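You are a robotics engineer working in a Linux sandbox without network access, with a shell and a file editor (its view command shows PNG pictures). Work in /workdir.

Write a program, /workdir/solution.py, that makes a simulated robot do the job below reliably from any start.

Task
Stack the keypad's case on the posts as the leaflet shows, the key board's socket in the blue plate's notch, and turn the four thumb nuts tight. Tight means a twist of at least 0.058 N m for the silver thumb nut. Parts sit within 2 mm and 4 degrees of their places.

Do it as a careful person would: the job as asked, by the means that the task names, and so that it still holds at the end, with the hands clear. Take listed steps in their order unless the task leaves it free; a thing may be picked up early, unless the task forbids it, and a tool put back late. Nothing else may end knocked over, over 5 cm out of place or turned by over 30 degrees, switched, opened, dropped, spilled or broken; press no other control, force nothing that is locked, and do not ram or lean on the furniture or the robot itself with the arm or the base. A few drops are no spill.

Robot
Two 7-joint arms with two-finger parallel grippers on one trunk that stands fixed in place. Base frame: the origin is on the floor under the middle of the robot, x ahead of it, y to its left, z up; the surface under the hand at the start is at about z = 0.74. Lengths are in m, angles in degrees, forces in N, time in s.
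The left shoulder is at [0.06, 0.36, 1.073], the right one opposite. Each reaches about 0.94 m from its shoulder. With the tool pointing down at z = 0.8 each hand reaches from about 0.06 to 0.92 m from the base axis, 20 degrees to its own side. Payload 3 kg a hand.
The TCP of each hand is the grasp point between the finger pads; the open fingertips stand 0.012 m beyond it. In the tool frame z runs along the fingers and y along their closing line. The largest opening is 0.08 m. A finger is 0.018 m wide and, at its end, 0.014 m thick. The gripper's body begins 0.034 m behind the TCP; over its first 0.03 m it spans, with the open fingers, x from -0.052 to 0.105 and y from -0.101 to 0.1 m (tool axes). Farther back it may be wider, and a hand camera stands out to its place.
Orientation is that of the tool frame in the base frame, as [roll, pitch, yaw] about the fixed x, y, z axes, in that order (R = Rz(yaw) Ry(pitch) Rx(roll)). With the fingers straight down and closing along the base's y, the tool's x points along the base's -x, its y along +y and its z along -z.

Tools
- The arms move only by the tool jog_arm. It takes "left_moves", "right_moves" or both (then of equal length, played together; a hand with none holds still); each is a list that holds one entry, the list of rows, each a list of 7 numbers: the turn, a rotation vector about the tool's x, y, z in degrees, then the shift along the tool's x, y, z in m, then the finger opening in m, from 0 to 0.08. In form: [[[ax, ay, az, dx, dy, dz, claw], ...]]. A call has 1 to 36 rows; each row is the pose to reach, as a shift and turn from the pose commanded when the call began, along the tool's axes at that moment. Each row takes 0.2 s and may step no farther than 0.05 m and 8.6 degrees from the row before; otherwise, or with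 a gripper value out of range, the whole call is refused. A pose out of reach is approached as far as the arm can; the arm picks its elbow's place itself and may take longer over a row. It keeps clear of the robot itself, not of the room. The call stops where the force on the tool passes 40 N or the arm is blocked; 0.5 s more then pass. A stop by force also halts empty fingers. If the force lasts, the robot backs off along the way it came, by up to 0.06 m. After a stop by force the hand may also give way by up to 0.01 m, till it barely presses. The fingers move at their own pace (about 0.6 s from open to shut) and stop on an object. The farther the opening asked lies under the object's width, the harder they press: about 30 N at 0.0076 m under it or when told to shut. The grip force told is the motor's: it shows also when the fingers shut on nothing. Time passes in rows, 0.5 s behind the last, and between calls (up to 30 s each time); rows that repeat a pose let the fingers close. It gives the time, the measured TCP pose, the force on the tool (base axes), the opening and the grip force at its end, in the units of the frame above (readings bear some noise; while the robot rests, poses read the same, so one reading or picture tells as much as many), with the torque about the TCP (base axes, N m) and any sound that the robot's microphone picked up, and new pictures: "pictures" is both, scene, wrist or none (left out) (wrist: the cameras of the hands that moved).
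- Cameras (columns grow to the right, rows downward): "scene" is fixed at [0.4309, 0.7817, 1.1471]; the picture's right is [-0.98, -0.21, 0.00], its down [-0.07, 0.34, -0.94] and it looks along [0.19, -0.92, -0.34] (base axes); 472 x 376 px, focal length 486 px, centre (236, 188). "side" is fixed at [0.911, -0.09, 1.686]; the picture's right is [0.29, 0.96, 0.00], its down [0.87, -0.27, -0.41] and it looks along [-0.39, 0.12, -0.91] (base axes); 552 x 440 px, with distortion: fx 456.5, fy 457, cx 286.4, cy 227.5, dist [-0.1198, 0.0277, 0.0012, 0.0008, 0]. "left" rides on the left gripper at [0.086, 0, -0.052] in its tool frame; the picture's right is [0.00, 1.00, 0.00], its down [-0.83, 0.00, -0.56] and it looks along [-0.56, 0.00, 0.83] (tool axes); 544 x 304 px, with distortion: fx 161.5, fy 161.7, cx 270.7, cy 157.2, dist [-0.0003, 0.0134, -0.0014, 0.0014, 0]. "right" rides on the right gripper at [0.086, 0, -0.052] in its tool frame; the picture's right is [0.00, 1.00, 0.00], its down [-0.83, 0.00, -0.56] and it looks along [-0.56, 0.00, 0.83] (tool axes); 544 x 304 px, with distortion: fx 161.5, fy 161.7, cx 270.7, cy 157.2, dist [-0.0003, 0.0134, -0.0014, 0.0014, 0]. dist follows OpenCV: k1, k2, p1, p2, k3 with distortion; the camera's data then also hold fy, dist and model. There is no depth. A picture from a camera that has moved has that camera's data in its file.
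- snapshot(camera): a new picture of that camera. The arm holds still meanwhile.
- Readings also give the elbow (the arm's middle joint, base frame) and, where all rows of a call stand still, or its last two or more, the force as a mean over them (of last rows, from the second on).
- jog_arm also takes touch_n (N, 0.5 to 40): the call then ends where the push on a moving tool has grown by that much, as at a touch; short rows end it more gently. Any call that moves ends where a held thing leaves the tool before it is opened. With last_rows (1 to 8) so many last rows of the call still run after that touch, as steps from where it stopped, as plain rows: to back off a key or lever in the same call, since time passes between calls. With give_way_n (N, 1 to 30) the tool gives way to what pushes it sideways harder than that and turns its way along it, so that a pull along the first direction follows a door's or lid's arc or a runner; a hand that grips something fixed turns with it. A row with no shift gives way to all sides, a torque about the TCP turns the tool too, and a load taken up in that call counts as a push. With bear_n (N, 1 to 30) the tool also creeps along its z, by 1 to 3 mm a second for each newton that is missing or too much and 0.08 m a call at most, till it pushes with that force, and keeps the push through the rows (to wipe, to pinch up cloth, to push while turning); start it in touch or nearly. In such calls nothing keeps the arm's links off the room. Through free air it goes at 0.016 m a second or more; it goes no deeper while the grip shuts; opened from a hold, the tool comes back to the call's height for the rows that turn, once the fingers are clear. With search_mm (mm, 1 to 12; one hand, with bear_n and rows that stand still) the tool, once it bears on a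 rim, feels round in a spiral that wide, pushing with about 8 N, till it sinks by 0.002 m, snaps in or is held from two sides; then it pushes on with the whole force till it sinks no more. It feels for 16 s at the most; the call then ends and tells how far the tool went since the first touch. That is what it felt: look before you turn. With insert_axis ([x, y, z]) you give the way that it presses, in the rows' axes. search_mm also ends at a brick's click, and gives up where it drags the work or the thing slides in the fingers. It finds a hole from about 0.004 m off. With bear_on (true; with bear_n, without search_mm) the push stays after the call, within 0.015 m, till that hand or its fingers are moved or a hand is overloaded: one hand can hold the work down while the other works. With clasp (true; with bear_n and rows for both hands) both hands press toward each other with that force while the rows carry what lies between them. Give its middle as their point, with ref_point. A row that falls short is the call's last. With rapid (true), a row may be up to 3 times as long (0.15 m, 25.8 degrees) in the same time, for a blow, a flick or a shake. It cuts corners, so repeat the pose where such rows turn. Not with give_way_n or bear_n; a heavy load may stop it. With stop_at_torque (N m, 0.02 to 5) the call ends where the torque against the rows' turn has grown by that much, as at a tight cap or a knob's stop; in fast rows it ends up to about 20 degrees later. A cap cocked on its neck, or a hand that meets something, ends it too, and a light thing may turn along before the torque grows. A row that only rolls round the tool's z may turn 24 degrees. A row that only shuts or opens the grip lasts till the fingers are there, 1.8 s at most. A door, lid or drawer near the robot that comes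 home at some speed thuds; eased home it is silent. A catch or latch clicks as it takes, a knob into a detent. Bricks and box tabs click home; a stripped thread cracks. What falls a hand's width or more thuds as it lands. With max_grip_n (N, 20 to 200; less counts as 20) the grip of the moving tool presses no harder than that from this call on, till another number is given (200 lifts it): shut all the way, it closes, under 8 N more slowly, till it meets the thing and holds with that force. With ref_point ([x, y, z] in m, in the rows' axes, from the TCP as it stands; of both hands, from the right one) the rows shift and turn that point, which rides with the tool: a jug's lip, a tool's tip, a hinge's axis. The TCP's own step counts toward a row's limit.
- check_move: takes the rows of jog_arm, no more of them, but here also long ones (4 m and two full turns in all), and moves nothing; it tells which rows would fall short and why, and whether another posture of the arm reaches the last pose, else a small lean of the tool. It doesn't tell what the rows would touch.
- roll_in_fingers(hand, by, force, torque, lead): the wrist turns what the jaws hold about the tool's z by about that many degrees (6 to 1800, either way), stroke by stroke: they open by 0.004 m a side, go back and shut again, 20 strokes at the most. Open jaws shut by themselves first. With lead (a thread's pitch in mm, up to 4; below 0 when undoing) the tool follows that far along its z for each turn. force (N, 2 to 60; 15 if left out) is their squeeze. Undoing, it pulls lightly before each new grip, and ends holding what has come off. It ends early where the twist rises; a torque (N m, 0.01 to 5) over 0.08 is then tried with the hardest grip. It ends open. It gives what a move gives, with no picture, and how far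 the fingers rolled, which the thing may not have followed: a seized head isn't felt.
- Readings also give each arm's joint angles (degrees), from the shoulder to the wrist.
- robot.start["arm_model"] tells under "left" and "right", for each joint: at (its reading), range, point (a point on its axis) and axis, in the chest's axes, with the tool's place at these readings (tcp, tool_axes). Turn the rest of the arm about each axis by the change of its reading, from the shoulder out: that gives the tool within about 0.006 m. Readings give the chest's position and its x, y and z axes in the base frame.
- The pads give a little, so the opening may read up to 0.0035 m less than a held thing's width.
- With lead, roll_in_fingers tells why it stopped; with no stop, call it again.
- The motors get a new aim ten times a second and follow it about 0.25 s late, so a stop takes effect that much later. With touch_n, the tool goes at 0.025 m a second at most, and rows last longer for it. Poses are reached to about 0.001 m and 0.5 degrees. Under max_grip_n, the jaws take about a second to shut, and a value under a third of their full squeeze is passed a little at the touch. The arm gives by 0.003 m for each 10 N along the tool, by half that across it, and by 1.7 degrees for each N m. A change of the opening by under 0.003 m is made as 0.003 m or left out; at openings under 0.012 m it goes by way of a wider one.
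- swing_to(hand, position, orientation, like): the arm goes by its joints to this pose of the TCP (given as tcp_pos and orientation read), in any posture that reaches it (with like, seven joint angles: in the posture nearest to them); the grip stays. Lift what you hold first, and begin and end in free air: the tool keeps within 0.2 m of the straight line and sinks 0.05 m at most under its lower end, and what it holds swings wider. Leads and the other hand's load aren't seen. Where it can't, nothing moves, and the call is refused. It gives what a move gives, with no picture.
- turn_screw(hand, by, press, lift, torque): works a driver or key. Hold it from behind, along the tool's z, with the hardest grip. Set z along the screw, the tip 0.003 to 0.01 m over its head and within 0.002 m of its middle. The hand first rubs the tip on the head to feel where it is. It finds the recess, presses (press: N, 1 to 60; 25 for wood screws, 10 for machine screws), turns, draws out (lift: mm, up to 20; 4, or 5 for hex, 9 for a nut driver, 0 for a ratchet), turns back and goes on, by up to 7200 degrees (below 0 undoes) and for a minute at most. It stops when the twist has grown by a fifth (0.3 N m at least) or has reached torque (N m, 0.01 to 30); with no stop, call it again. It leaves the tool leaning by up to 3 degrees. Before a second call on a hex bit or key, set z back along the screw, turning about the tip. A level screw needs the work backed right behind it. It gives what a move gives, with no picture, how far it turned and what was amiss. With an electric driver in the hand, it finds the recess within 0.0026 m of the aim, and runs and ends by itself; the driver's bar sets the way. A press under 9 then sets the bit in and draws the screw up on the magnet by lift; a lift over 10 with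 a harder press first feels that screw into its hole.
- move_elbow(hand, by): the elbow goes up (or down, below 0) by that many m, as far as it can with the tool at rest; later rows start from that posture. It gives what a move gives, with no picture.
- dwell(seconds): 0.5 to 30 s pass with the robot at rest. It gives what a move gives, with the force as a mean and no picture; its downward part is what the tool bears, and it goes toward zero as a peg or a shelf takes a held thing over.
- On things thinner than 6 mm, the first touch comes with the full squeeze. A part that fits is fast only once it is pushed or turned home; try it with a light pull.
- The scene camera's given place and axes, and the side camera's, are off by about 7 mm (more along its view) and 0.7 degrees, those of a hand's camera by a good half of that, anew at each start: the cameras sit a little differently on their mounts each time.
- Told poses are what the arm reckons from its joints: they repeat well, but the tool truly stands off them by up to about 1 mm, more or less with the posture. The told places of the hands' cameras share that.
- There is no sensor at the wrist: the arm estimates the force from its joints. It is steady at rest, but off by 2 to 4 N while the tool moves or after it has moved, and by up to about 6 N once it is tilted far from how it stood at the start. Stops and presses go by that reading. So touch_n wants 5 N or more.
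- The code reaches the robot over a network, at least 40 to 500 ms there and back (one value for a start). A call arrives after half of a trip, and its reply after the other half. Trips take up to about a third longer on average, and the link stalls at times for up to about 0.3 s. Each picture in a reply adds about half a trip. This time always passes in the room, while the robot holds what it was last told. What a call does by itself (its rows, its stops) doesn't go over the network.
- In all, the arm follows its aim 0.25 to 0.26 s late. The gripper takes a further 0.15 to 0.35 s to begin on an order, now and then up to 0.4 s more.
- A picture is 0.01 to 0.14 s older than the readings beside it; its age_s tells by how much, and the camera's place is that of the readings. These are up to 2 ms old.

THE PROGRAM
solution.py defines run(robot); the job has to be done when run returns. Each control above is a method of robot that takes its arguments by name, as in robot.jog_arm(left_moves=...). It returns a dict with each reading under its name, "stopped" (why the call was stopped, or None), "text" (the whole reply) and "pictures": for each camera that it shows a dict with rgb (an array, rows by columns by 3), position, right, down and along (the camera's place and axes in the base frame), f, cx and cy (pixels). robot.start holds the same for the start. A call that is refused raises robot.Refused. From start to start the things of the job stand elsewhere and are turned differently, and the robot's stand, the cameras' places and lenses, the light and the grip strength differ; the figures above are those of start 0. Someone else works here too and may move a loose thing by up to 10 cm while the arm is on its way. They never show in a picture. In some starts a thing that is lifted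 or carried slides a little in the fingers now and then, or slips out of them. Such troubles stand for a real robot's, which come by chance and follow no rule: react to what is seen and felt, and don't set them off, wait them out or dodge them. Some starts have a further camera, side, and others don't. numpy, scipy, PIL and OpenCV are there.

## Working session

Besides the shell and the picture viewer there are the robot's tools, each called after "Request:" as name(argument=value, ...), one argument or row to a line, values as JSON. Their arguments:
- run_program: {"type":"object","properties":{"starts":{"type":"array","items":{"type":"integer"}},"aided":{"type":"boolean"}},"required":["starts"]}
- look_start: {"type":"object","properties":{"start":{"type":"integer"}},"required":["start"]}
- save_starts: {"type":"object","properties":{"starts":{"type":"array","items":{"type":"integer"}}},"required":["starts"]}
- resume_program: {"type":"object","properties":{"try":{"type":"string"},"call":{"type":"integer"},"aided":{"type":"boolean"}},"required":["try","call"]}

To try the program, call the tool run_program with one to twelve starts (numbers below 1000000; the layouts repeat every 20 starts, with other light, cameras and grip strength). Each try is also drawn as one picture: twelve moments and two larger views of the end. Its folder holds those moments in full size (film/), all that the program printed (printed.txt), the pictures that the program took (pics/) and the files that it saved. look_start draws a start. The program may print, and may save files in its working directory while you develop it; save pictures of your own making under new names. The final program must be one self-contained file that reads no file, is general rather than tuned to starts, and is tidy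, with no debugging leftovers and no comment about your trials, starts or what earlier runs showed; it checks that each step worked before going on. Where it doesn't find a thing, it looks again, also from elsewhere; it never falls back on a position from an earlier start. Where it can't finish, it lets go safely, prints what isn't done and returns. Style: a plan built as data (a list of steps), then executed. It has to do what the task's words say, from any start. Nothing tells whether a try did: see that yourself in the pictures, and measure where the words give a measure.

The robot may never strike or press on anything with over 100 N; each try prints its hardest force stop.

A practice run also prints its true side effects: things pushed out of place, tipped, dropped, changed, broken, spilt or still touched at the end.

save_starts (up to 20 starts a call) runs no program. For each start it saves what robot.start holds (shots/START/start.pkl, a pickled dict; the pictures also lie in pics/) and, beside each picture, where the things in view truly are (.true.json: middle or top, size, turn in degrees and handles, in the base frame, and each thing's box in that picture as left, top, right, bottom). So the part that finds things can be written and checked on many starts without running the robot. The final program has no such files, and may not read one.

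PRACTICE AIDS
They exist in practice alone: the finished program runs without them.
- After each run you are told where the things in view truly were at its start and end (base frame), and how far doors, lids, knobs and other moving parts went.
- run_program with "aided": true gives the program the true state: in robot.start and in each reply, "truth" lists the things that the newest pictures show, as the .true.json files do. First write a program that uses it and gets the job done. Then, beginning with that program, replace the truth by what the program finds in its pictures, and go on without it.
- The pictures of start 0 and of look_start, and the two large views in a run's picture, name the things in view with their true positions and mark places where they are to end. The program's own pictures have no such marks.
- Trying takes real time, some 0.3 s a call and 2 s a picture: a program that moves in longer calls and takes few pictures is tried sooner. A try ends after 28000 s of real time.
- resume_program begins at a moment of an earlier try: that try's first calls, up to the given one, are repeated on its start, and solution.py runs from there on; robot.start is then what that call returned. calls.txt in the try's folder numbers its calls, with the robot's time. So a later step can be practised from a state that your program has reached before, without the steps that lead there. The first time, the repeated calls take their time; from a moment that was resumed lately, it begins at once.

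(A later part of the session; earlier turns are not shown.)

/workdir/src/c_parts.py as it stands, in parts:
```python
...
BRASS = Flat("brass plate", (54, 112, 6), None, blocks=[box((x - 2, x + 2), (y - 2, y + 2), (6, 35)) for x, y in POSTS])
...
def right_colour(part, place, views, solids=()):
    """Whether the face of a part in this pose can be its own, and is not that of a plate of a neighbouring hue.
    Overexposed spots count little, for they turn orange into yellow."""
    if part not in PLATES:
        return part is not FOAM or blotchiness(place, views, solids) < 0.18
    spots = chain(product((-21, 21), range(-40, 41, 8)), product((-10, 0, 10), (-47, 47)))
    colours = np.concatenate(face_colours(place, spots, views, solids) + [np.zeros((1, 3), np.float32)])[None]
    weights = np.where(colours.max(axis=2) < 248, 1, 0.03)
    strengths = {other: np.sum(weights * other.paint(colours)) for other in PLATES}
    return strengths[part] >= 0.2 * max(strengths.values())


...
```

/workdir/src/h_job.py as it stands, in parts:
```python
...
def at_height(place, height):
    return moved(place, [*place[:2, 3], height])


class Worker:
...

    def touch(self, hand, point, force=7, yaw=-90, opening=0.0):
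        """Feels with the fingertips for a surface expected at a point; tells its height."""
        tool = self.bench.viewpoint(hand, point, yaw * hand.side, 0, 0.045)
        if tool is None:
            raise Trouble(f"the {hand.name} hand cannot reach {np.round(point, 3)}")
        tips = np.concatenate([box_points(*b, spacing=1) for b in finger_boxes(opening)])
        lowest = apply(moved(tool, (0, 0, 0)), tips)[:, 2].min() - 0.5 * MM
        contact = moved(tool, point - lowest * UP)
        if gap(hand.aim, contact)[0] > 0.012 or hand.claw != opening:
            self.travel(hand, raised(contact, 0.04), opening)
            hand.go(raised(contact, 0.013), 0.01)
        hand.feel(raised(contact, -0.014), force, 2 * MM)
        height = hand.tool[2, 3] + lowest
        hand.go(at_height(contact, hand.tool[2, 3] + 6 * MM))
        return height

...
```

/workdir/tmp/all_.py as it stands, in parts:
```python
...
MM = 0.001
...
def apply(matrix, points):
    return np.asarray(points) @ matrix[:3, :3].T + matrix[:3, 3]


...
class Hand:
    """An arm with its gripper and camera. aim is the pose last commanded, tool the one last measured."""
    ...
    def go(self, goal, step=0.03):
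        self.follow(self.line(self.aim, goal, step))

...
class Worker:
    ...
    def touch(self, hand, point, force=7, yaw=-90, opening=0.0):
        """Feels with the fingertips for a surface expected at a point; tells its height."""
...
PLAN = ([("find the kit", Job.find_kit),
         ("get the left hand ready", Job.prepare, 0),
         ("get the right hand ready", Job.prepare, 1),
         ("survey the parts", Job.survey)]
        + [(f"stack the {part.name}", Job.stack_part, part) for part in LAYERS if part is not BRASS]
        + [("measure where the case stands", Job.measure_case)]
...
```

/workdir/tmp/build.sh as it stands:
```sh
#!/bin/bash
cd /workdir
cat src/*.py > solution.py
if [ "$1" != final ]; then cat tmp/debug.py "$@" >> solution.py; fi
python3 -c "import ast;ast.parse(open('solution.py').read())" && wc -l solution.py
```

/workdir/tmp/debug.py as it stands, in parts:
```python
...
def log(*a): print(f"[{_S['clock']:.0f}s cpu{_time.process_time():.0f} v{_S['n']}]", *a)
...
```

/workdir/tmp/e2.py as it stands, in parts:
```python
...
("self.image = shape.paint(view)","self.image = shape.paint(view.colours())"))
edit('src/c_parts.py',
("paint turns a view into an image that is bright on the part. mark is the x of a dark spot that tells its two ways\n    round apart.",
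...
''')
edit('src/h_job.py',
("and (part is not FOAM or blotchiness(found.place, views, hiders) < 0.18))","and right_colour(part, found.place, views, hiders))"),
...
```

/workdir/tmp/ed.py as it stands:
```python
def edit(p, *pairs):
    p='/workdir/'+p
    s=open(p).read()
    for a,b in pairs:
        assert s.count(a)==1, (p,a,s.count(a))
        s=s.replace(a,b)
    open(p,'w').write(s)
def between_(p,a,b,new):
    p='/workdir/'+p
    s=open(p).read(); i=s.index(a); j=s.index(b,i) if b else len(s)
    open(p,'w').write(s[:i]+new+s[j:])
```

```bash
cd /workdir/tmp; python3 - <<'EOF'
from ed import *
edit('src/c_parts.py',("strengths[part] >= 0.2 * max","strengths[part] >= 0.5 * max"))
EOF
cat > t_touch.py <<'EOF'

# ---- development only: how hard the touches are
_jog = Hand.jog
def _jog2(self, poses, **o):
    before = self.tool[2, 3]; f0 = getattr(self, 'force', None)
    r = _jog(self, poses, **o)
    if 'touch_n' in o: log('JOG', self.name, len(poses), f"from {before*1000:.1f} to {self.tool[2,3]*1000:.1f} goal {poses[-1][2,3]*1000:.1f} F0 {f0} F {self.force}", r)
    return r
Hand.jog = _jog2
def _more(job):
    for hand in job.hands:
        middle = apply(job.bench.frame, (0, 0.015 * hand.side, BRASS.thickness))
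        for step in (2, 1):
            feel = hand.feel
            hand.feel = lambda goal, force, s, step=step: Hand.feel(hand, goal, force, step * MM)
            for _ in range(6): job.touch(hand, middle)
            del hand.feel
PLAN[3:] = [('more', _more)]
EOF
cd ..; tmp/build.sh tmp/t_touch.py
```

```text
1807 solution.py
```

Request:
run_program(
  starts=[203,124,73],
  aided=true,
)

```text
start 203: the program ran to its end; ended at 215 s after 111 calls; force stops 2, the hardest at 40 N; side effects: none; picture: runs/044_start203/film.png
truly, at the start (base frame, m): purple case plate middle [0.718, 0.331, 0.758], turned -90.0 degrees; blue case plate middle [0.802, -0.131, 0.758], turned -90.0 degrees; white key board middle [0.758, 0.214, 0.765], turned 178.0 degrees; teal case plate middle [0.634, -0.131, 0.758], turned -90.0 degrees; green case plate middle [0.802, 0.331, 0.758], turned -90.0 degrees; yellow case plate middle [0.802, 0.011, 0.758], turned -90.0 degrees; orange case plate middle [0.634, 0.331, 0.758], turned -90.0 degrees; red case plate middle [0.718, -0.131, 0.758], turned -90.0 degrees; grey foam pad middle [0.634, 0.204, 0.758], turned -90.0 degrees; silver thumb nut middle [0.67, 0.186, 0.756], turned -101.0 degrees; silver thumb nut middle [0.658, 0.07, 0.756], turned -111.0 degrees; silver thumb nut middle [0.672, -0.008, 0.756], turned 100.0 degrees; silver thumb nut middle [0.586, 0.218, 0.748], turned 85.0 degrees; brass bottom plate middle [0.718, 0.1, 0.767], turned -90.0 degrees; black kit board middle [0.718, 0.1, 0.749], turned -90.0 degrees; leaflet middle [0.956, 0.084, 0.873], turned -88.0 degrees
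truly, at the end (base frame, m): purple case plate middle [0.718, 0.331, 0.758], turned -90.0 degrees; blue case plate middle [0.802, -0.131, 0.758], turned -90.0 degrees; white key board middle [0.758, 0.214, 0.765], turned 178.0 degrees; teal case plate middle [0.634, -0.131, 0.758], turned -90.0 degrees; green case plate middle [0.802, 0.331, 0.758], turned -90.0 degrees; yellow case plate middle [0.802, 0.011, 0.758], turned -90.0 degrees; orange case plate middle [0.634, 0.331, 0.758], turned -90.0 degrees; red case plate middle [0.718, -0.131, 0.758], turned -90.0 degrees; grey foam pad middle [0.634, 0.204, 0.758], turned -90.0 degrees; silver thumb nut middle [0.67, 0.186, 0.756], turned -101.0 degrees; silver thumb nut middle [0.658, 0.07, 0.756], turned -111.0 degrees; silver thumb nut middle [0.672, -0.008, 0.756], turned 100.0 degrees; silver thumb nut middle [0.586, 0.218, 0.748], turned 85.0 degrees; brass bottom plate middle [0.718, 0.1, 0.767], turned -90.0 degrees; black kit board middle [0.718, 0.1, 0.749], turned -90.0 degrees; leaflet middle [0.956, 0.084, 0.873], turned -88.0 degrees
Done: the case is stacked and its four nuts are tight.

start 124: the program ran to its end; ended at 227 s after 121 calls; force stops 4, the hardest at 40 N; side effects: none; picture: runs/044_start124/film.png
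truly, at the start (base frame, m): purple case plate middle [0.718, 0.131, 0.758], turned -90.0 degrees; blue case plate middle [0.802, -0.331, 0.758], turned -90.0 degrees; white key board middle [0.802, -0.011, 0.768], turned -90.0 degrees; teal case plate middle [0.634, -0.331, 0.758], turned -90.0 degrees; green case plate middle [0.802, 0.131, 0.758], turned -90.0 degrees; yellow case plate middle [0.802, -0.189, 0.758], turned -90.0 degrees; orange case plate middle [0.634, 0.131, 0.758], turned -90.0 degrees; red case plate middle [0.718, -0.331, 0.758], turned -90.0 degrees; grey foam pad middle [0.634, 0.004, 0.758], turned -90.0 degrees; silver thumb nut middle [0.614, -0.107, 0.756], turned -38.0 degrees; silver thumb nut middle [0.703, -0.001, 0.756], turned 172.0 degrees; silver thumb nut middle [0.624, -0.18, 0.756], turned -112.0 degrees; silver thumb nut middle [0.711, -0.197, 0.756], turned 169.0 degrees; green plug middle [0.684, 0.485, 0.745], turned -90.0 degrees; brass bottom plate middle [0.718, -0.1, 0.767], turned -90.0 degrees; black kit board middle [0.718, -0.1, 0.749], turned -90.0 degrees
truly, at the end (base frame, m): purple case plate middle [0.718, 0.131, 0.758], turned -90.0 degrees; blue case plate middle [0.802, -0.331, 0.758], turned -90.0 degrees; white key board middle [0.802, -0.011, 0.768], turned -90.0 degrees; teal case plate middle [0.634, -0.331, 0.758], turned -90.0 degrees; green case plate middle [0.802, 0.131, 0.758], turned -90.0 degrees; yellow case plate middle [0.802, -0.189, 0.758], turned -90.0 degrees; orange case plate middle [0.634, 0.131, 0.758], turned -90.0 degrees; red case plate middle [0.718, -0.331, 0.758], turned -90.0 degrees; grey foam pad middle [0.634, 0.004, 0.758], turned -90.0 degrees; silver thumb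 nut middle [0.614, -0.107, 0.756], turned -38.0 degrees; silver thumb nut middle [0.703, -0.001, 0.756], turned 172.0 degrees; silver thumb nut middle [0.624, -0.18, 0.756], turned -112.0 degrees; silver thumb nut middle [0.711, -0.197, 0.756], turned 170.0 degrees; brass bottom plate middle [0.718, -0.1, 0.767], turned -90.0 degrees; black kit board middle [0.718, -0.1, 0.749], turned -90.0 degrees; leaflet middle [0.98, -0.12, 0.873], turned -93.0 degrees
Trouble, trying to get the left hand ready: the left hand did not arrive: stopped in row 2 (left hand): the force on the tool passed its limit at 40 N
Trouble, trying to get the left hand ready: the left hand did not arrive: stopped in row 1 (left hand): the force on the tool passed its limit at 40 N
Done: the case is stacked and its four nuts are tight.

start 73: the program ran to its end; ended at 236 s after 109 calls; force stops 0; side effects: none; picture: runs/044_start73/film.png
truly, at the start (base frame, m): purple case plate middle [0.618, 0.181, 0.758], turned -90.0 degrees; blue case plate middle [0.702, -0.281, 0.758], turned -90.0 degrees; white key board middle [0.702, 0.039, 0.768], turned -90.0 degrees; teal case plate middle [0.534, -0.281, 0.758], turned -90.0 degrees; green case plate middle [0.702, 0.181, 0.758], turned -90.0 degrees; yellow case plate middle [0.702, -0.139, 0.758], turned -90.0 degrees; orange case plate middle [0.534, 0.181, 0.758], turned -90.0 degrees; red case plate middle [0.618, -0.281, 0.758], turned -90.0 degrees; grey foam pad middle [0.534, 0.054, 0.758], turned -90.0 degrees; silver thumb nut middle [0.576, 0.049, 0.756], turned 82.0 degrees; silver thumb nut middle [0.52, -0.006, 0.756], turned 41.0 degrees; silver thumb nut middle [0.626, -0.161, 0.756],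 turned -115.0 degrees; silver thumb nut middle [0.566, -0.129, 0.756], turned 94.0 degrees; green plug middle [0.584, 0.535, 0.745], turned -90.0 degrees; second keyboard half middle [0.698, 0.587, 0.761], turned -90.0 degrees; brass bottom plate middle [0.618, -0.05, 0.767], turned -90.0 degrees
truly, at the end (base frame, m): purple case plate middle [0.618, 0.181, 0.758], turned -90.0 degrees; blue case plate middle [0.702, -0.281, 0.758], turned -90.0 degrees; white key board middle [0.702, 0.039, 0.768], turned -90.0 degrees; teal case plate middle [0.534, -0.281, 0.758], turned -90.0 degrees; green case plate middle [0.702, 0.181, 0.758], turned -90.0 degrees; yellow case plate middle [0.702, -0.139, 0.758], turned -90.0 degrees; orange case plate middle [0.534, 0.181, 0.758], turned -90.0 degrees; red case plate middle [0.618, -0.281, 0.758], turned -90.0 degrees; grey foam pad middle [0.534, 0.054, 0.758], turned -90.0 degrees; silver thumb nut middle [0.648, 0.052, 0.756], turned 84.0 degrees; silver thumb nut middle [0.52, -0.006, 0.756], turned 41.0 degrees; silver thumb nut middle [0.626, -0.161, 0.756], turned -115.0 degrees; silver thumb nut middle [0.566, -0.129, 0.756], turned 94.0 degrees; brass bottom plate middle [0.618, -0.05, 0.767], turned -90.0 degrees; black kit board middle [0.618, -0.05, 0.749], turned -90.0 degrees; leaflet middle [0.875, 0.0, 0.873], turned -96.0 degrees
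Done: the case is stacked and its four nuts are tight.
```

```bash
cd /workdir; for s in 203 124; do grep "JOG\|stopped: stopped in row .*force on\|calibrate\|Trouble" runs/044_start$s/log.txt | sed 's/stopped in row \([0-9]*\) ([a-z]* hand): /r\1 /; s/cpu[0-9]* v[0-9]*//' | cut -c1-190; echo; done
```

```text
[23s ] JOG left 14 from 781.6 to 767.7 goal 754.5 F0 [-0.6  0.5  1.1] F [0.2 1.1 2.2] r10 the force on the tool changed by as much as was asked; the commanded pose now lies on the row's line
[26s ] JOG left 10 from 773.5 to 767.8 goal 754.5 F0 [-0.3  1.   1.8] F [-1.1 -0.2  1.6] r7 the force on the tool changed by as much as was asked; the commanded pose now lies on the row's li
[29s ] JOG left 10 from 774.0 to 767.7 goal 754.5 F0 [-1.1  0.9  0.3] F [-2.  -0.3  1.3] r7 the force on the tool changed by as much as was asked; the commanded pose now lies on the row's li
[49s ] calibrate left [ 3.28 -1.86  2.4 ] [-0.34  0.17  0.03]
[71s ] JOG right 14 from 782.1 to 770.5 goal 755.1 F0 [-0.4  0.9  0.4] F [-0.5  1.3  1.1] r9 the force on the tool changed by as much as was asked; the commanded pose now lies on the row's l
[74s ] JOG right 11 from 776.4 to 770.5 goal 755.1 F0 [-1.3  1.4  0.2] F [-1.2  0.4  2. ] r6 the force on the tool changed by as much as was asked; the commanded pose now lies on the row's l
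[77s ] JOG right 11 from 776.4 to 771.1 goal 755.1 F0 [-0.6  1.1  0.1] F [-0.5  1.1 -0.2] r6 the force on the tool changed by as much as was asked; the commanded pose now lies on the row's l
[99s ] calibrate right [ 3.45 -2.53  1.94] [-0.01  0.29 -0.04]
[122s ] JOG left 14 from 781.3 to 767.9 goal 754.4 F0 [-0.3  0.3  3.4] F [-0.6  1.5  3.7] r10 the force on the tool changed by as much as was asked; the commanded pose now lies on the row's 
[125s ] JOG left 10 from 773.6 to 767.8 goal 754.4 F0 [-0.3  1.1  0.6] F [0.1 0.8 2.4] r6 the force on the tool changed by as much as was asked; the commanded pose now lies on the row's line
[128s ] JOG left 10 from 773.6 to 767.8 goal 754.4 F0 [-0.6  0.7  2.8] F [-0.6  0.   3.8] r6 the force on the tool changed by as much as was asked; the commanded pose now lies on the row's l
[131s ] JOG left 10 from 773.7 to 767.7 goal 754.4 F0 [-1.5 -0.5  1.8] F [-1.1  0.6  6.1] r5 the force on the tool changed by as much as was asked; the commanded pose now lies on the row's l
[134s ] JOG left 10 from 773.5 to 767.8 goal 754.4 F0 [-0.4  0.8  1.6] F [0.  1.8 1.7] r6 the force on the tool changed by as much as was asked; the commanded pose now lies on the row's line
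[137s ] JOG left 10 from 773.7 to 767.9 goal 754.4 F0 [0.6 2.2 0.5] F [1.1 1.3 2.7] r6 the force on the tool changed by as much as was asked; the commanded pose now lies on the row's line, a
[141s ] JOG left 20 from 773.5 to 767.9 goal 754.4 F0 [-0.9  0.   1. ] F [-0.7  1.2  1.3] r10 the force on the tool changed by as much as was asked; the commanded pose now lies on the row's 
[144s ] JOG left 20 from 774.0 to 767.8 goal 754.4 F0 [-0.6  1.1  0.8] F [-0.5  0.4  2.7] r11 the force on the tool changed by as much as was asked; the commanded pose now lies on the row's 
[148s ] JOG left 20 from 773.5 to 768.0 goal 754.4 F0 [0.4 1.  1.1] F [0.  0.3 1.6] r11 the force on the tool changed by as much as was asked; the commanded pose now lies on the row's line, 
[152s ] JOG left 20 from 773.4 to 767.9 goal 754.4 F0 [0.8 0.9 0.7] F [ 0.7 -0.8  1.4] r11 the force on the tool changed by as much as was asked; the commanded pose now lies on the row's lin
[156s ] JOG left 20 from 773.7 to 767.7 goal 754.4 F0 [0.  1.5 1.3] F [-0.1 -0.2  3.4] r9 the force on the tool changed by as much as was asked; the commanded pose now lies on the row's line
[160s ] JOG left 20 from 773.7 to 768.0 goal 754.4 F0 [-0.3  1.   2.3] F [-0.3  0.8  2.3] r11 the force on the tool changed by as much as was asked; the commanded pose now lies on the row's 
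[175s ] JOG right 14 from 782.6 to 770.4 goal 755.8 F0 [-0.2  0.6  0.5] F [-0.9  0.4  0.4] r9 the force on the tool changed by as much as was asked; the commanded pose now lies on the row's 
[178s ] JOG right 11 from 776.5 to 770.7 goal 755.8 F0 [-0.7  1.9  0.3] F [-1.2  0.4  1.9] r5 the force on the tool changed by as much as was asked; the commanded pose now lies on the row's 
[180s ]   stopped: r5 the force on the tool passed its limit at 40 N (the readings are from after the stop); the commanded pose is now the measured one
[180s ] JOG right 11 from 776.3 to 770.7 goal 755.8 F0 [-0.9  0.3  0.6] F [0.  1.3 0.7] r5 the force on the tool passed its limit at 40 N (the readings are from after the stop); the commande
[183s ] JOG right 11 from 776.3 to 770.7 goal 755.8 F0 [-0.9  1.5  1. ] F [-0.2 -0.4  1.9] r7 the force on the tool changed by as much as was asked; the commanded pose now lies on the row's 
[186s ] JOG right 11 from 776.6 to 770.6 goal 755.8 F0 [-1.2  0.7  0. ] F [-1.8 -0.4  0.6] r7 the force on the tool changed by as much as was asked; the commanded pose now lies on the row's 
[189s ] JOG right 11 from 775.7 to 770.5 goal 755.8 F0 [-1.4  1.5 -0.5] F [-0.7  0.2  0.9] r5 the force on the tool changed by as much as was asked; the commanded pose now lies on the row's 
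[194s ] JOG right 21 from 776.1 to 770.5 goal 755.8 F0 [-0.5  2.3  0.7] F [-1.   1.5  0.4] r13 the force on the tool changed by as much as was asked; the commanded pose now lies on the row's
[198s ] JOG right 21 from 775.9 to 770.5 goal 755.8 F0 [-1.2  0.6  0.2] F [-1.3  1.4  1.6] r10 the force on the tool changed by as much as was asked; the commanded pose now lies on the row's
[202s ] JOG right 21 from 776.2 to 770.5 goal 755.8 F0 [-0.4  1.7  0.4] F [-1.1  1.4  1.7] r11 the force on the tool changed by as much as was asked; the commanded pose now lies on the row's
[205s ]   stopped: r10 the force on the tool passed its limit at 40 N (the readings are from after the stop); the commanded pose is now the measured one
[205s ] JOG right 21 from 776.4 to 770.5 goal 755.8 F0 [-0.2  1.4  0.5] F [-1.8  0.   2.9] r10 the force on the tool passed its limit at 40 N (the readings are from after the stop); the comm
[210s ] JOG right 21 from 775.8 to 770.6 goal 755.8 F0 [-1.2  0.3  0.9] F [-0.9  0.8  0.4] r12 the force on the tool changed by as much as was asked; the commanded pose now lies on the row's
[214s ] JOG right 21 from 775.7 to 770.4 goal 755.8 F0 [-1.1  0.3  0.4] F [-1.4  0.5  4.3] r11 the force on the tool changed by as much as was asked; the commanded pose now lies on the row's

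[22s ] JOG left 14 from 783.0 to 770.5 goal 755.9 F0 [ 0.8  0.1 -0.6] F [-0.2  1.2  1.6] r9 the force on the tool changed by as much as was asked; the commanded pose now lies on the row's li
[23s ]   stopped: r2 the force on the tool passed its limit at 40 N (the readings are from after the stop); the commanded pose is now the measured one
Trouble, trying to get the left hand ready: the left hand did not arrive: r2 the force on the tool passed its limit at 40 N (the readings are from after the stop); the commanded pose is now 
[30s ] JOG left 14 from 782.9 to 772.0 goal 755.9 F0 [0.5 1.9 0. ] F [ 0.3  1.3 -0.5] r10 the force on the tool changed by as much as was asked; the commanded pose now lies on the row's line
[30s ]   stopped: r1 the force on the tool passed its limit at 40 N (the readings are from after the stop); the commanded pose is now the measured one
Trouble, trying to get the left hand ready: the left hand did not arrive: r1 the force on the tool passed its limit at 40 N (the readings are from after the stop); the commanded pose is now 
[37s ] JOG left 14 from 782.5 to 770.4 goal 755.9 F0 [0.5 0.9 0.1] F [0.9 1.  0.3] r10 the force on the tool changed by as much as was asked; the commanded pose now lies on the row's line, a
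[40s ]   stopped: r6 the force on the tool passed its limit at 40 N (the readings are from after the stop); the commanded pose is now the measured one
[40s ] JOG left 11 from 775.6 to 771.4 goal 755.9 F0 [ 0.6  1.7 -0.6] F [1.8 0.7 1.6] r6 the force on the tool passed its limit at 40 N (the readings are from after the stop); the commanded 
[43s ] JOG left 11 from 776.0 to 770.0 goal 755.9 F0 [1.  0.  0.3] F [1.5 1.7 1.5] r6 the force on the tool changed by as much as was asked; the commanded pose now lies on the row's line, as
[65s ] calibrate left [ 2.11  2.97 -5.79] [ 0.    0.02 -0.29]
[88s ] JOG right 14 from 781.4 to 768.6 goal 755.0 F0 [ 0.3 -1.6 -0.6] F [ 0.1 -0.2  1.4] r9 the force on the tool changed by as much as was asked; the commanded pose now lies on the row's l
[91s ] JOG right 10 from 774.3 to 768.7 goal 755.0 F0 [-2.2 -1.9  0.4] F [-0.1 -1.   1.7] r7 the force on the tool changed by as much as was asked; the commanded pose now lies on the row's l
[94s ] JOG right 10 from 774.5 to 768.5 goal 755.0 F0 [ 0.6  1.  -0.7] F [-1.6  0.3  0.7] r5 the force on the tool changed by as much as was asked; the commanded pose now lies on the row's l
[115s ] calibrate right [-4.22 -3.92 -1.28] [0.68 0.21 0.21]
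[136s ]   stopped: r9 the force on the tool passed its limit at 40 N (the readings are from after the stop); the commanded pose is now the measured one
[136s ] JOG left 14 from 782.0 to 768.8 goal 754.8 F0 [-1.   0.2  0.4] F [1.7 1.  0.8] r9 the force on the tool passed its limit at 40 N (the readings are from after the stop); the commanded
[140s ] JOG left 11 from 775.1 to 768.9 goal 754.8 F0 [ 0.9  1.9 -0.6] F [0.4 0.3 1.9] r7 the force on the tool changed by as much as was asked; the commanded pose now lies on the row's line
[143s ] JOG left 10 from 774.5 to 768.8 goal 754.8 F0 [0.9 2.5 0.2] F [-0.6  0.4  0.9] r6 the force on the tool changed by as much as was asked; the commanded pose now lies on the row's line
[146s ] JOG left 10 from 774.1 to 768.7 goal 754.8 F0 [0.4 0.5 0.2] F [ 0.   1.2 -0.1] r6 the force on the tool changed by as much as was asked; the commanded pose now lies on the row's line
[148s ] JOG left 10 from 775.1 to 768.9 goal 754.8 F0 [ 1.6  1.6 -1. ] F [0.1 0.4 0.6] r6 the force on the tool changed by as much as was asked; the commanded pose now lies on the row's line
[151s ] JOG left 10 from 774.3 to 768.8 goal 754.8 F0 [-0.1  1.4 -0.4] F [1.1 0.5 1.3] r6 the force on the tool changed by as much as was asked; the commanded pose now lies on the row's line
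[155s ] JOG left 21 from 775.0 to 768.8 goal 754.8 F0 [ 1.1 -0.4 -1.9] F [0.  1.7 1.8] r9 the force on the tool changed by as much as was asked; the commanded pose now lies on the row's line
[159s ] JOG left 20 from 774.4 to 768.8 goal 754.8 F0 [ 1.3  0.7 -0.3] F [0.3 0.1 1.3] r10 the force on the tool changed by as much as was asked; the commanded pose now lies on the row's lin
[163s ] JOG left 21 from 775.1 to 768.7 goal 754.8 F0 [1.  0.7 0.1] F [-0.6  0.7  0.3] r11 the force on the tool changed by as much as was asked; the commanded pose now lies on the row's lin
[166s ] JOG left 20 from 774.7 to 768.7 goal 754.8 F0 [-0.1  0.4 -0.6] F [0.3 1.7 1.3] r9 the force on the tool changed by as much as was asked; the commanded pose now lies on the row's line
[170s ] JOG left 20 from 774.1 to 768.7 goal 754.8 F0 [1.  1.2 0.5] F [2.  1.  0.7] r10 the force on the tool changed by as much as was asked; the commanded pose now lies on the row's line, 
[174s ] JOG left 20 from 774.2 to 768.9 goal 754.8 F0 [0.6 0.5 0.8] F [-0.2  0.5 -0.2] r11 the force on the tool changed by as much as was asked; the commanded pose now lies on the row's lin
[189s ] JOG right 14 from 781.9 to 768.5 goal 754.8 F0 [-0.2 -0.5 -0.2] F [-1.   0.5  0.4] r9 the force on the tool changed by as much as was asked; the commanded pose now lies on the row's 
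[192s ] JOG right 10 from 774.1 to 768.7 goal 754.8 F0 [ 1.1  1.1 -0.9] F [0.4 1.3 0. ] r6 the force on the tool changed by as much as was asked; the commanded pose now lies on the row's lin
[194s ] JOG right 10 from 773.8 to 768.7 goal 754.8 F0 [ 0.6 -0.9  0.1] F [0.6 1.7 0.5] r5 the force on the tool changed by as much as was asked; the commanded pose now lies on the row's lin
[197s ] JOG right 10 from 774.6 to 768.7 goal 754.8 F0 [-0.1 -0.8 -0.8] F [ 0.9 -0.9  0. ] r6 the force on the tool changed by as much as was asked; the commanded pose now lies on the row's 
[200s ] JOG right 10 from 774.2 to 768.8 goal 754.8 F0 [ 2.2 -0.2 -0.4] F [-0.7 -0.4 -1.6] r6 the force on the tool changed by as much as was asked; the commanded pose now lies on the row's 
[203s ] JOG right 10 from 774.5 to 768.6 goal 754.8 F0 [ 0.3 -0.7 -0.2] F [ 1.1 -1.2  0.5] r6 the force on the tool changed by as much as was asked; the commanded pose now lies on the row's 
[206s ] JOG right 20 from 774.3 to 768.8 goal 754.8 F0 [-0.2 -1.2 -1.3] F [0.1 0.1 0.9] r9 the force on the tool changed by as much as was asked; the commanded pose now lies on the row's lin
[211s ] JOG right 20 from 773.9 to 768.6 goal 754.8 F0 [-0.3  0.8 -1.1] F [-1.1 -0.8 -0.6] r12 the force on the tool changed by as much as was asked; the commanded pose now lies on the row's
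[214s ] JOG right 20 from 774.7 to 768.6 goal 754.8 F0 [ 0.3 -0.9 -0.5] F [-0.5 -0.9 -0.3] r10 the force on the tool changed by as much as was asked; the commanded pose now lies on the row's
[218s ] JOG right 20 from 774.2 to 768.8 goal 754.8 F0 [0.9 0.6 0.4] F [-1.6  0.   1.3] r12 the force on the tool changed by as much as was asked; the commanded pose now lies on the row's li
[222s ] JOG right 20 from 774.4 to 768.6 goal 754.8 F0 [-0.3  0.1 -0.7] F [-1.4 -0.7  0.7] r9 the force on the tool changed by as much as was asked; the commanded pose now lies on the row's 
[226s ] JOG right 21 from 774.9 to 768.6 goal 754.8 F0 [-0.5  0.8 -2.4] F [ 0.9 -1.5  0.9] r9 the force on the tool changed by as much as was asked; the commanded pose now lies on the row's 
```

```bash
cd /workdir/tmp; cat > t_touch.py <<'EOF'

# ---- development only: how hard the touches are
_jog = Hand.jog
_count = []
def _jog2(self, poses, **o):
    r = _jog(self, poses, **o)
    if r and 'passed its limit' in r: _count.append('T' if 'touch_n' in o else 'L')
    return r
Hand.jog = _jog2
def _more(job):
    hand = max(job.hands, key=lambda hand: np.linalg.norm(hand.shoulder - job.bench.frame[:3, 3]))
    middle = apply(job.bench.frame, (0, 0.015 * hand.side, BRASS.thickness))
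    for opening, force, step in ((0, 7, 2), (0.004, 7, 2), (0.004, 5, 1), (0, 5, 1), (0.014, 7, 2)):
        hand.feel = lambda goal, f, s, step=step: Hand.feel(hand, goal, f, step * MM)
        _count.clear(); hs = []
        for _ in range(22):
            try: hs.append(job.touch(hand, middle, force, opening=opening) * 1000)
            except Trouble: pass
        print('RESULT', opening, force, step, _count, f"{np.mean(hs):.2f} {np.std(hs):.2f} {np.ptp(hs):.2f} w {hand.width} sq {hand.squeeze}")
PLAN[3:] = [('more', _more)]
EOF
cd ..; tmp/build.sh tmp/t_touch.py
```

```text
1809 solution.py
```

Request:
run_program(
  starts=[203,124],
  aided=true,
)

```text
start 203: the program ran to its end; ended at 514 s after 297 calls; force stops 14, the hardest at 40 N; side effects: none; picture: runs/045_start203/film.png
truly, at the start (base frame, m): purple case plate middle [0.718, 0.331, 0.758], turned -90.0 degrees; blue case plate middle [0.802, -0.131, 0.758], turned -90.0 degrees; white key board middle [0.758, 0.214, 0.765], turned 178.0 degrees; teal case plate middle [0.634, -0.131, 0.758], turned -90.0 degrees; green case plate middle [0.802, 0.331, 0.758], turned -90.0 degrees; yellow case plate middle [0.802, 0.011, 0.758], turned -90.0 degrees; orange case plate middle [0.634, 0.331, 0.758], turned -90.0 degrees; red case plate middle [0.718, -0.131, 0.758], turned -90.0 degrees; grey foam pad middle [0.634, 0.204, 0.758], turned -90.0 degrees; silver thumb nut middle [0.67, 0.186, 0.756], turned -101.0 degrees; silver thumb nut middle [0.658, 0.07, 0.756], turned -111.0 degrees; silver thumb nut middle [0.672, -0.008, 0.756], turned 100.0 degrees; silver thumb nut middle [0.586, 0.218, 0.748], turned 85.0 degrees; brass bottom plate middle [0.718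, 0.1, 0.767], turned -90.0 degrees; black kit board middle [0.718, 0.1, 0.749], turned -90.0 degrees; leaflet middle [0.956, 0.084, 0.873], turned -88.0 degrees
truly, at the end (base frame, m): purple case plate middle [0.718, 0.331, 0.758], turned -90.0 degrees; blue case plate middle [0.802, -0.131, 0.758], turned -90.0 degrees; white key board middle [0.757, 0.214, 0.765], turned 178.0 degrees; teal case plate middle [0.634, -0.131, 0.758], turned -90.0 degrees; green case plate middle [0.802, 0.331, 0.758], turned -90.0 degrees; yellow case plate middle [0.802, 0.011, 0.758], turned -90.0 degrees; orange case plate middle [0.634, 0.331, 0.758], turned -90.0 degrees; red case plate middle [0.718, -0.131, 0.758], turned -90.0 degrees; grey foam pad middle [0.634, 0.204, 0.758], turned -90.0 degrees; silver thumb nut middle [0.67, 0.186, 0.756], turned -101.0 degrees; silver thumb nut middle [0.658, 0.07, 0.756], turned -111.0 degrees; silver thumb nut middle [0.672, -0.008, 0.756], turned 100.0 degrees; silver thumb nut middle [0.586, 0.218, 0.748], turned 85.0 degrees; brass bottom plate middle [0.718, 0.1, 0.767], turned -90.0 degrees; black kit board middle [0.718, 0.1, 0.749], turned -90.0 degrees; leaflet middle [0.956, 0.084, 0.873], turned -88.0 degrees
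Trouble, trying to get the right hand ready: the right hand did not arrive: stopped in row 1 (right hand): the force on the tool passed its limit at 4
RESULT 0 7 2 ['T', 'T', 'T', 'L', 'L'] 756.68 0.24 0.90 w 0.0 sq 0.1
RESULT 0.004 7 2 ['T', 'T', 'T', 'T'] 756.75 0.25 1.00 w 0.004 sq 0.2
RESULT 0.004 5 1 ['T', 'T'] 756.70 0.18 0.90 w 0.004 sq 0.2
RESULT 0 5 1 [] 756.68 0.32 1.70 w 0.0 sq 30.2
RESULT 0.014 7 2 ['T'] 756.69 0.15 0.70 w 0.0141 sq 0.0
Done: the case is stacked and its four nuts are tight.

start 124: the program ran to its end; ended at 490 s after 288 calls; force stops 0; side effects: none; picture: runs/045_start124/film.png
truly, at the start (base frame, m): purple case plate middle [0.718, 0.131, 0.758], turned -90.0 degrees; blue case plate middle [0.802, -0.331, 0.758], turned -90.0 degrees; white key board middle [0.802, -0.011, 0.768], turned -90.0 degrees; teal case plate middle [0.634, -0.331, 0.758], turned -90.0 degrees; green case plate middle [0.802, 0.131, 0.758], turned -90.0 degrees; yellow case plate middle [0.802, -0.189, 0.758], turned -90.0 degrees; orange case plate middle [0.634, 0.131, 0.758], turned -90.0 degrees; red case plate middle [0.718, -0.331, 0.758], turned -90.0 degrees; grey foam pad middle [0.634, 0.004, 0.758], turned -90.0 degrees; silver thumb nut middle [0.614, -0.107, 0.756], turned -38.0 degrees; silver thumb nut middle [0.703, -0.001, 0.756], turned 172.0 degrees; silver thumb nut middle [0.624, -0.18, 0.756], turned -112.0 degrees; silver thumb nut middle [0.711, -0.197, 0.756], turned 169.0 degrees; green plug middle [0.684, 0.485, 0.745], turned -90.0 degrees; brass bottom plate middle [0.718, -0.1, 0.767], turned -90.0 degrees; black kit board middle [0.718, -0.1, 0.749], turned -90.0 degrees
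truly, at the end (base frame, m): purple case plate middle [0.718, 0.131, 0.758], turned -90.0 degrees; blue case plate middle [0.802, -0.331, 0.758], turned -90.0 degrees; white key board middle [0.802, -0.011, 0.768], turned -90.0 degrees; teal case plate middle [0.634, -0.331, 0.758], turned -90.0 degrees; green case plate middle [0.802, 0.131, 0.758], turned -90.0 degrees; yellow case plate middle [0.802, -0.189, 0.758], turned -90.0 degrees; orange case plate middle [0.634, 0.131, 0.758], turned -90.0 degrees; red case plate middle [0.718, -0.331, 0.758], turned -90.0 degrees; grey foam pad middle [0.634, 0.004, 0.758], turned -90.0 degrees; silver thumb nut middle [0.614, -0.107, 0.756], turned -38.0 degrees; silver thumb nut middle [0.703, -0.001, 0.756], turned 172.0 degrees; silver thumb nut middle [0.624, -0.18, 0.756], turned -112.0 degrees; silver thumb nut middle [0.711, -0.197, 0.756], turned 169.0 degrees; brass bottom plate middle [0.718, -0.1, 0.767], turned -90.0 degrees; black kit board middle [0.718, -0.1, 0.749], turned -90.0 degrees; leaflet middle [0.98, -0.12, 0.873], turned -93.0 degrees
RESULT 0 7 2 [] 756.30 0.14 0.50 w 0.0 sq 29.4
RESULT 0.004 7 2 [] 756.35 0.11 0.40 w 0.004 sq 0.1
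RESULT 0.004 5 1 [] 756.34 0.09 0.40 w 0.004 sq 0.0
RESULT 0 5 1 [] 756.29 0.12 0.40 w 0.0 sq 29.3
RESULT 0.014 7 2 [] 756.29 0.11 0.40 w 0.0139 sq 0.0
Done: the case is stacked and its four nuts are tight.
```

```bash
cd /workdir/tmp; python3 - <<'EOF'
from ed import *
edit('src/h_job.py',("force, 2 * MM)\n        height = hand.tool[2, 3] + lowest\n        hand.go(at_height(contact, hand.tool[2, 3] + 6 * MM))",
"force, 1 * MM)\n        height = hand.tool[2, 3] + lowest\n        hand.go(at_height(contact, hand.tool[2, 3] + 6 * MM), 2 * MM)"))
edit('tmp/t_touch.py',("((0, 7, 2), (0.004, 7, 2), (0.004, 5, 1), (0, 5, 1), (0.014, 7, 2))","((0, 7, 2), (0, 7, 1), (0, 5, 1), (0, 7, 0.5), (0, 5, 2), (0, 7, 2))"),
("w {hand.width} sq {hand.squeeze}","q {hand.q}"))
EOF
cd ..; tmp/build.sh tmp/t_touch.py
```

```text
1809 solution.py
```

Request:
run_program(
  starts=[203,124],
  aided=true,
)

```text
start 203: the program ran to its end; ended at 707 s after 322 calls; force stops 8, the hardest at 40 N; side effects: none; picture: runs/046_start203/film.png
truly, at the start (base frame, m): purple case plate middle [0.718, 0.331, 0.758], turned -90.0 degrees; blue case plate middle [0.802, -0.131, 0.758], turned -90.0 degrees; white key board middle [0.758, 0.214, 0.765], turned 178.0 degrees; teal case plate middle [0.634, -0.131, 0.758], turned -90.0 degrees; green case plate middle [0.802, 0.331, 0.758], turned -90.0 degrees; yellow case plate middle [0.802, 0.011, 0.758], turned -90.0 degrees; orange case plate middle [0.634, 0.331, 0.758], turned -90.0 degrees; red case plate middle [0.718, -0.131, 0.758], turned -90.0 degrees; grey foam pad middle [0.634, 0.204, 0.758], turned -90.0 degrees; silver thumb nut middle [0.67, 0.186, 0.756], turned -101.0 degrees; silver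 thumb nut middle [0.658, 0.07, 0.756], turned -111.0 degrees; silver thumb nut middle [0.672, -0.008, 0.756], turned 100.0 degrees; silver thumb nut middle [0.586, 0.218, 0.748], turned 85.0 degrees; brass bottom plate middle [0.718, 0.1, 0.767], turned -90.0 degrees; black kit board middle [0.718, 0.1, 0.749], turned -90.0 degrees; leaflet middle [0.956, 0.084, 0.873], turned -88.0 degrees
truly, at the end (base frame, m): purple case plate middle [0.718, 0.331, 0.758], turned -90.0 degrees; blue case plate middle [0.802, -0.131, 0.758], turned -90.0 degrees; white key board middle [0.757, 0.213, 0.765], turned 178.0 degrees; teal case plate middle [0.634, -0.131, 0.758], turned -90.0 degrees; green case plate middle [0.802, 0.331, 0.758], turned -90.0 degrees; yellow case plate middle [0.802, 0.011, 0.758], turned -90.0 degrees; orange case plate middle [0.634, 0.331, 0.758], turned -90.0 degrees; red case plate middle [0.718, -0.131, 0.758], turned -90.0 degrees; grey foam pad middle [0.634, 0.204, 0.758], turned -90.0 degrees; silver thumb nut middle [0.67, 0.186, 0.756], turned -101.0 degrees; silver thumb nut middle [0.658, 0.07, 0.756], turned -111.0 degrees; silver thumb nut middle [0.672, -0.008, 0.756], turned 100.0 degrees; silver thumb nut middle [0.586, 0.218, 0.748], turned 85.0 degrees; brass bottom plate middle [0.718, 0.1, 0.767], turned -90.0 degrees; black kit board middle [0.718, 0.1, 0.749], turned -90.0 degrees; leaflet middle [0.956, 0.084, 0.873], turned -88.0 degrees
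RESULT 0 7 2 ['T', 'T', 'T'] 756.66 0.14 0.50 q [23.7, 68.1, 15.5, 57.3, -7.3, 50.5, -57.0]
RESULT 0 7 1 ['T'] 756.71 0.19 0.70 q [23.4, 67.8, 15.8, 58.0, -7.5, 49.7, -56.4]
RESULT 0 5 1 [] 756.66 0.14 0.50 q [23.5, 68.4, 16.0, 56.7, -7.6, 51.2, -56.3]
RESULT 0 7 0.5 [] 756.64 0.13 0.60 q [23.4, 68.4, 16.1, 56.9, -8.0, 51.0, -56.2]
RESULT 0 5 2 ['T'] 756.66 0.16 0.90 q [23.4, 68.2, 16.1, 57.2, -8.4, 50.6, -55.7]
RESULT 0 7 2 ['T', 'T', 'T'] 756.86 0.45 2.30 q [23.2, 68.4, 16.5, 57.0, -8.4, 50.7, -56.0]
Done: the case is stacked and its four nuts are tight.

start 124: the program ran to its end; ended at 687 s after 323 calls; force stops 0; side effects: none; picture: runs/046_start124/film.png
truly, at the start (base frame, m): purple case plate middle [0.718, 0.131, 0.758], turned -90.0 degrees; blue case plate middle [0.802, -0.331, 0.758], turned -90.0 degrees; white key board middle [0.802, -0.011, 0.768], turned -90.0 degrees; teal case plate middle [0.634, -0.331, 0.758], turned -90.0 degrees; green case plate middle [0.802, 0.131, 0.758], turned -90.0 degrees; yellow case plate middle [0.802, -0.189, 0.758], turned -90.0 degrees; orange case plate middle [0.634, 0.131, 0.758], turned -90.0 degrees; red case plate middle [0.718, -0.331, 0.758], turned -90.0 degrees; grey foam pad middle [0.634, 0.004, 0.758], turned -90.0 degrees; silver thumb nut middle [0.614, -0.107, 0.756], turned -38.0 degrees; silver thumb nut middle [0.703, -0.001, 0.756], turned 172.0 degrees; silver thumb nut middle [0.624, -0.18, 0.756], turned -112.0 degrees; silver thumb nut middle [0.711, -0.197, 0.756], turned 169.0 degrees; green plug middle [0.684, 0.485, 0.745], turned -90.0 degrees; brass bottom plate middle [0.718, -0.1, 0.767], turned -90.0 degrees; black kit board middle [0.718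, -0.1, 0.749], turned -90.0 degrees
truly, at the end (base frame, m): purple case plate middle [0.718, 0.131, 0.758], turned -90.0 degrees; blue case plate middle [0.802, -0.331, 0.758], turned -90.0 degrees; white key board middle [0.802, -0.011, 0.768], turned -90.0 degrees; teal case plate middle [0.634, -0.331, 0.758], turned -90.0 degrees; green case plate middle [0.802, 0.131, 0.758], turned -90.0 degrees; yellow case plate middle [0.802, -0.189, 0.758], turned -90.0 degrees; orange case plate middle [0.634, 0.131, 0.758], turned -90.0 degrees; red case plate middle [0.718, -0.331, 0.758], turned -90.0 degrees; grey foam pad middle [0.634, 0.004, 0.758], turned -90.0 degrees; silver thumb nut middle [0.614, -0.107, 0.756], turned -38.0 degrees; silver thumb nut middle [0.703, -0.001, 0.756], turned 172.0 degrees; silver thumb nut middle [0.624, -0.18, 0.756], turned -112.0 degrees; silver thumb nut middle [0.711, -0.197, 0.756], turned 169.0 degrees; brass bottom plate middle [0.718, -0.1, 0.767], turned -90.0 degrees; black kit board middle [0.718, -0.1, 0.749], turned -90.0 degrees; leaflet middle [0.98, -0.12, 0.873], turned -93.0 degrees
RESULT 0 7 2 [] 756.30 0.12 0.40 q [26.9, 74.1, 16.0, 44.3, -17.7, 63.2, -50.5]
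RESULT 0 7 1 [] 756.32 0.11 0.50 q [27.4, 74.5, 15.2, 43.1, -16.5, 63.9, -51.4]
RESULT 0 5 1 [] 756.28 0.11 0.40 q [27.6, 74.4, 14.6, 43.5, -15.7, 63.6, -51.6]
RESULT 0 7 0.5 [] 756.28 0.16 0.60 q [27.9, 74.3, 13.9, 43.4, -15.0, 63.5, -51.4]
RESULT 0 5 2 [] 756.29 0.11 0.50 q [28.1, 74.0, 13.3, 43.9, -14.4, 63.4, -51.5]
RESULT 0 7 2 [] 756.28 0.09 0.40 q [28.3, 74.4, 12.9, 43.0, -13.7, 63.9, -51.9]
Done: the case is stacked and its four nuts are tight.
```

```bash
cd /workdir/tmp; python3 - <<'EOF'
from ed import *
edit('src/h_job.py',("def touch(self, hand, point, force=7,","def touch(self, hand, point, force=6,"))
EOF
cd ..; tmp/build.sh final; ls shots | tr '\n' ' '
```

```text
1707 solution.py
0 1 10 11 12 13 14 15 16 17 18 19 2 3 4 5 6 7 8 9 
```

Request:
save_starts(
  starts=[300,301,302,303,304,305,306,307,308,309,310,311,312,313,314,315,316,317,318,319],
)

```text
shots/300: start.pkl, pics/000_scene.true.json, pics/000_right.true.json, pics/000_left.true.json, pics/000_side.true.json
shots/301: start.pkl, pics/000_scene.true.json, pics/000_right.true.json, pics/000_left.true.json, pics/000_side.true.json
shots/302: start.pkl, pics/000_scene.true.json, pics/000_right.true.json, pics/000_left.true.json, pics/000_side.true.json
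shots/303: start.pkl, pics/000_scene.true.json, pics/000_right.true.json, pics/000_left.true.json, pics/000_side.true.json
shots/304: start.pkl, pics/000_scene.true.json, pics/000_right.true.json, pics/000_left.true.json, pics/000_side.true.json
shots/305: start.pkl, pics/000_scene.true.json, pics/000_right.true.json, pics/000_left.true.json, pics/000_side.true.json
shots/306: start.pkl, pics/000_scene.true.json, pics/000_right.true.json, pics/000_left.true.json, pics/000_side.true.json
shots/307: start.pkl, pics/000_scene.true.json, pics/000_right.true.json, pics/000_left.true.json, pics/000_side.true.json
shots/308: start.pkl, pics/000_scene.true.json, pics/000_right.true.json, pics/000_left.true.json, pics/000_side.true.json
shots/309: start.pkl, pics/000_scene.true.json, pics/000_right.true.json, pics/000_left.true.json, pics/000_side.true.json
shots/310: start.pkl, pics/000_scene.true.json, pics/000_right.true.json, pics/000_left.true.json, pics/000_side.true.json
shots/311: start.pkl, pics/000_scene.true.json, pics/000_right.true.json, pics/000_left.true.json, pics/000_side.true.json
shots/312: start.pkl, pics/000_scene.true.json, pics/000_right.true.json, pics/000_left.true.json, pics/000_side.true.json
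shots/313: start.pkl, pics/000_scene.true.json, pics/000_right.true.json, pics/000_left.true.json, pics/000_side.true.json
shots/314: start.pkl, pics/000_scene.true.json, pics/000_right.true.json, pics/000_left.true.json, pics/000_side.true.json
shots/315: start.pkl, pics/000_scene.true.json, pics/000_right.true.json, pics/000_left.true.json, pics/000_side.true.json
shots/316: start.pkl, pics/000_scene.true.json, pics/000_right.true.json, pics/000_left.true.json, pics/000_side.true.json
shots/317: start.pkl, pics/000_scene.true.json, pics/000_right.true.json, pics/000_left.true.json, pics/000_side.true.json
shots/318: start.pkl, pics/000_scene.true.json, pics/000_right.true.json, pics/000_left.true.json, pics/000_side.true.json
shots/319: start.pkl, pics/000_scene.true.json, pics/000_right.true.json, pics/000_left.true.json, pics/000_side.true.json
```

Request:
save_starts(
  starts=[320,321,322,323,324,325,326,327,328,329,330,331,332,333,334,335,336,337,338,339],
)

```text
shots/320: start.pkl, pics/000_scene.true.json, pics/000_right.true.json, pics/000_left.true.json, pics/000_side.true.json
shots/321: start.pkl, pics/000_scene.true.json, pics/000_right.true.json, pics/000_left.true.json, pics/000_side.true.json
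shots/322: start.pkl, pics/000_scene.true.json, pics/000_right.true.json, pics/000_left.true.json, pics/000_side.true.json
shots/323: start.pkl, pics/000_scene.true.json, pics/000_right.true.json, pics/000_left.true.json, pics/000_side.true.json
shots/324: start.pkl, pics/000_scene.true.json, pics/000_right.true.json, pics/000_left.true.json, pics/000_side.true.json
shots/325: start.pkl, pics/000_scene.true.json, pics/000_right.true.json, pics/000_left.true.json, pics/000_side.true.json
shots/326: start.pkl, pics/000_scene.true.json, pics/000_right.true.json, pics/000_left.true.json, pics/000_side.true.json
shots/327: start.pkl, pics/000_scene.true.json, pics/000_right.true.json, pics/000_left.true.json, pics/000_side.true.json
shots/328: start.pkl, pics/000_scene.true.json, pics/000_right.true.json, pics/000_left.true.json, pics/000_side.true.json
shots/329: start.pkl, pics/000_scene.true.json, pics/000_right.true.json, pics/000_left.true.json, pics/000_side.true.json
shots/330: start.pkl, pics/000_scene.true.json, pics/000_right.true.json, pics/000_left.true.json, pics/000_side.true.json
shots/331: start.pkl, pics/000_scene.true.json, pics/000_right.true.json, pics/000_left.true.json, pics/000_side.true.json
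shots/332: start.pkl, pics/000_scene.true.json, pics/000_right.true.json, pics/000_left.true.json, pics/000_side.true.json
shots/333: start.pkl, pics/000_scene.true.json, pics/000_right.true.json, pics/000_left.true.json, pics/000_side.true.json
shots/334: start.pkl, pics/000_scene.true.json, pics/000_right.true.json, pics/000_left.true.json, pics/000_side.true.json
shots/335: start.pkl, pics/000_scene.true.json, pics/000_right.true.json, pics/000_left.true.json, pics/000_side.true.json
shots/336: start.pkl, pics/000_scene.true.json, pics/000_right.true.json, pics/000_left.true.json, pics/000_side.true.json
shots/337: start.pkl, pics/000_scene.true.json, pics/000_right.true.json, pics/000_left.true.json, pics/000_side.true.json
shots/338: start.pkl, pics/000_scene.true.json, pics/000_right.true.json, pics/000_left.true.json, pics/000_side.true.json
shots/339: start.pkl, pics/000_scene.true.json, pics/000_right.true.json, pics/000_left.true.json, pics/000_side.true.json
```

Request:
save_starts(
  starts=[340,341,342,343,344,345,346,347,348,349,350,351,352,353,354,355,356,357,358,359],
)

```text
shots/340: start.pkl, pics/000_scene.true.json, pics/000_right.true.json, pics/000_left.true.json, pics/000_side.true.json
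shots/341: start.pkl, pics/000_scene.true.json, pics/000_right.true.json, pics/000_left.true.json, pics/000_side.true.json
shots/342: start.pkl, pics/000_scene.true.json, pics/000_right.true.json, pics/000_left.true.json, pics/000_side.true.json
shots/343: start.pkl, pics/000_scene.true.json, pics/000_right.true.json, pics/000_left.true.json, pics/000_side.true.json
shots/344: start.pkl, pics/000_scene.true.json, pics/000_right.true.json, pics/000_left.true.json, pics/000_side.true.json
shots/345: start.pkl, pics/000_scene.true.json, pics/000_right.true.json, pics/000_left.true.json, pics/000_side.true.json
shots/346: start.pkl, pics/000_scene.true.json, pics/000_right.true.json, pics/000_left.true.json, pics/000_side.true.json
shots/347: start.pkl, pics/000_scene.true.json, pics/000_right.true.json, pics/000_left.true.json, pics/000_side.true.json
shots/348: start.pkl, pics/000_scene.true.json, pics/000_right.true.json, pics/000_left.true.json, pics/000_side.true.json
shots/349: start.pkl, pics/000_scene.true.json, pics/000_right.true.json, pics/000_left.true.json, pics/000_side.true.json
shots/350: start.pkl, pics/000_scene.true.json, pics/000_right.true.json, pics/000_left.true.json, pics/000_side.true.json
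shots/351: start.pkl, pics/000_scene.true.json, pics/000_right.true.json, pics/000_left.true.json, pics/000_side.true.json
shots/352: start.pkl, pics/000_scene.true.json, pics/000_right.true.json, pics/000_left.true.json, pics/000_side.true.json
shots/353: start.pkl, pics/000_scene.true.json, pics/000_right.true.json, pics/000_left.true.json, pics/000_side.true.json
shots/354: start.pkl, pics/000_scene.true.json, pics/000_right.true.json, pics/000_left.true.json, pics/000_side.true.json
shots/355: start.pkl, pics/000_scene.true.json, pics/000_right.true.json, pics/000_left.true.json, pics/000_side.true.json
shots/356: start.pkl, pics/000_scene.true.json, pics/000_right.true.json, pics/000_left.true.json, pics/000_side.true.json
shots/357: start.pkl, pics/000_scene.true.json, pics/000_right.true.json, pics/000_left.true.json, pics/000_side.true.json
shots/358: start.pkl, pics/000_scene.true.json, pics/000_right.true.json, pics/000_left.true.json, pics/000_side.true.json
shots/359: start.pkl, pics/000_scene.true.json, pics/000_right.true.json, pics/000_left.true.json, pics/000_side.true.json
```

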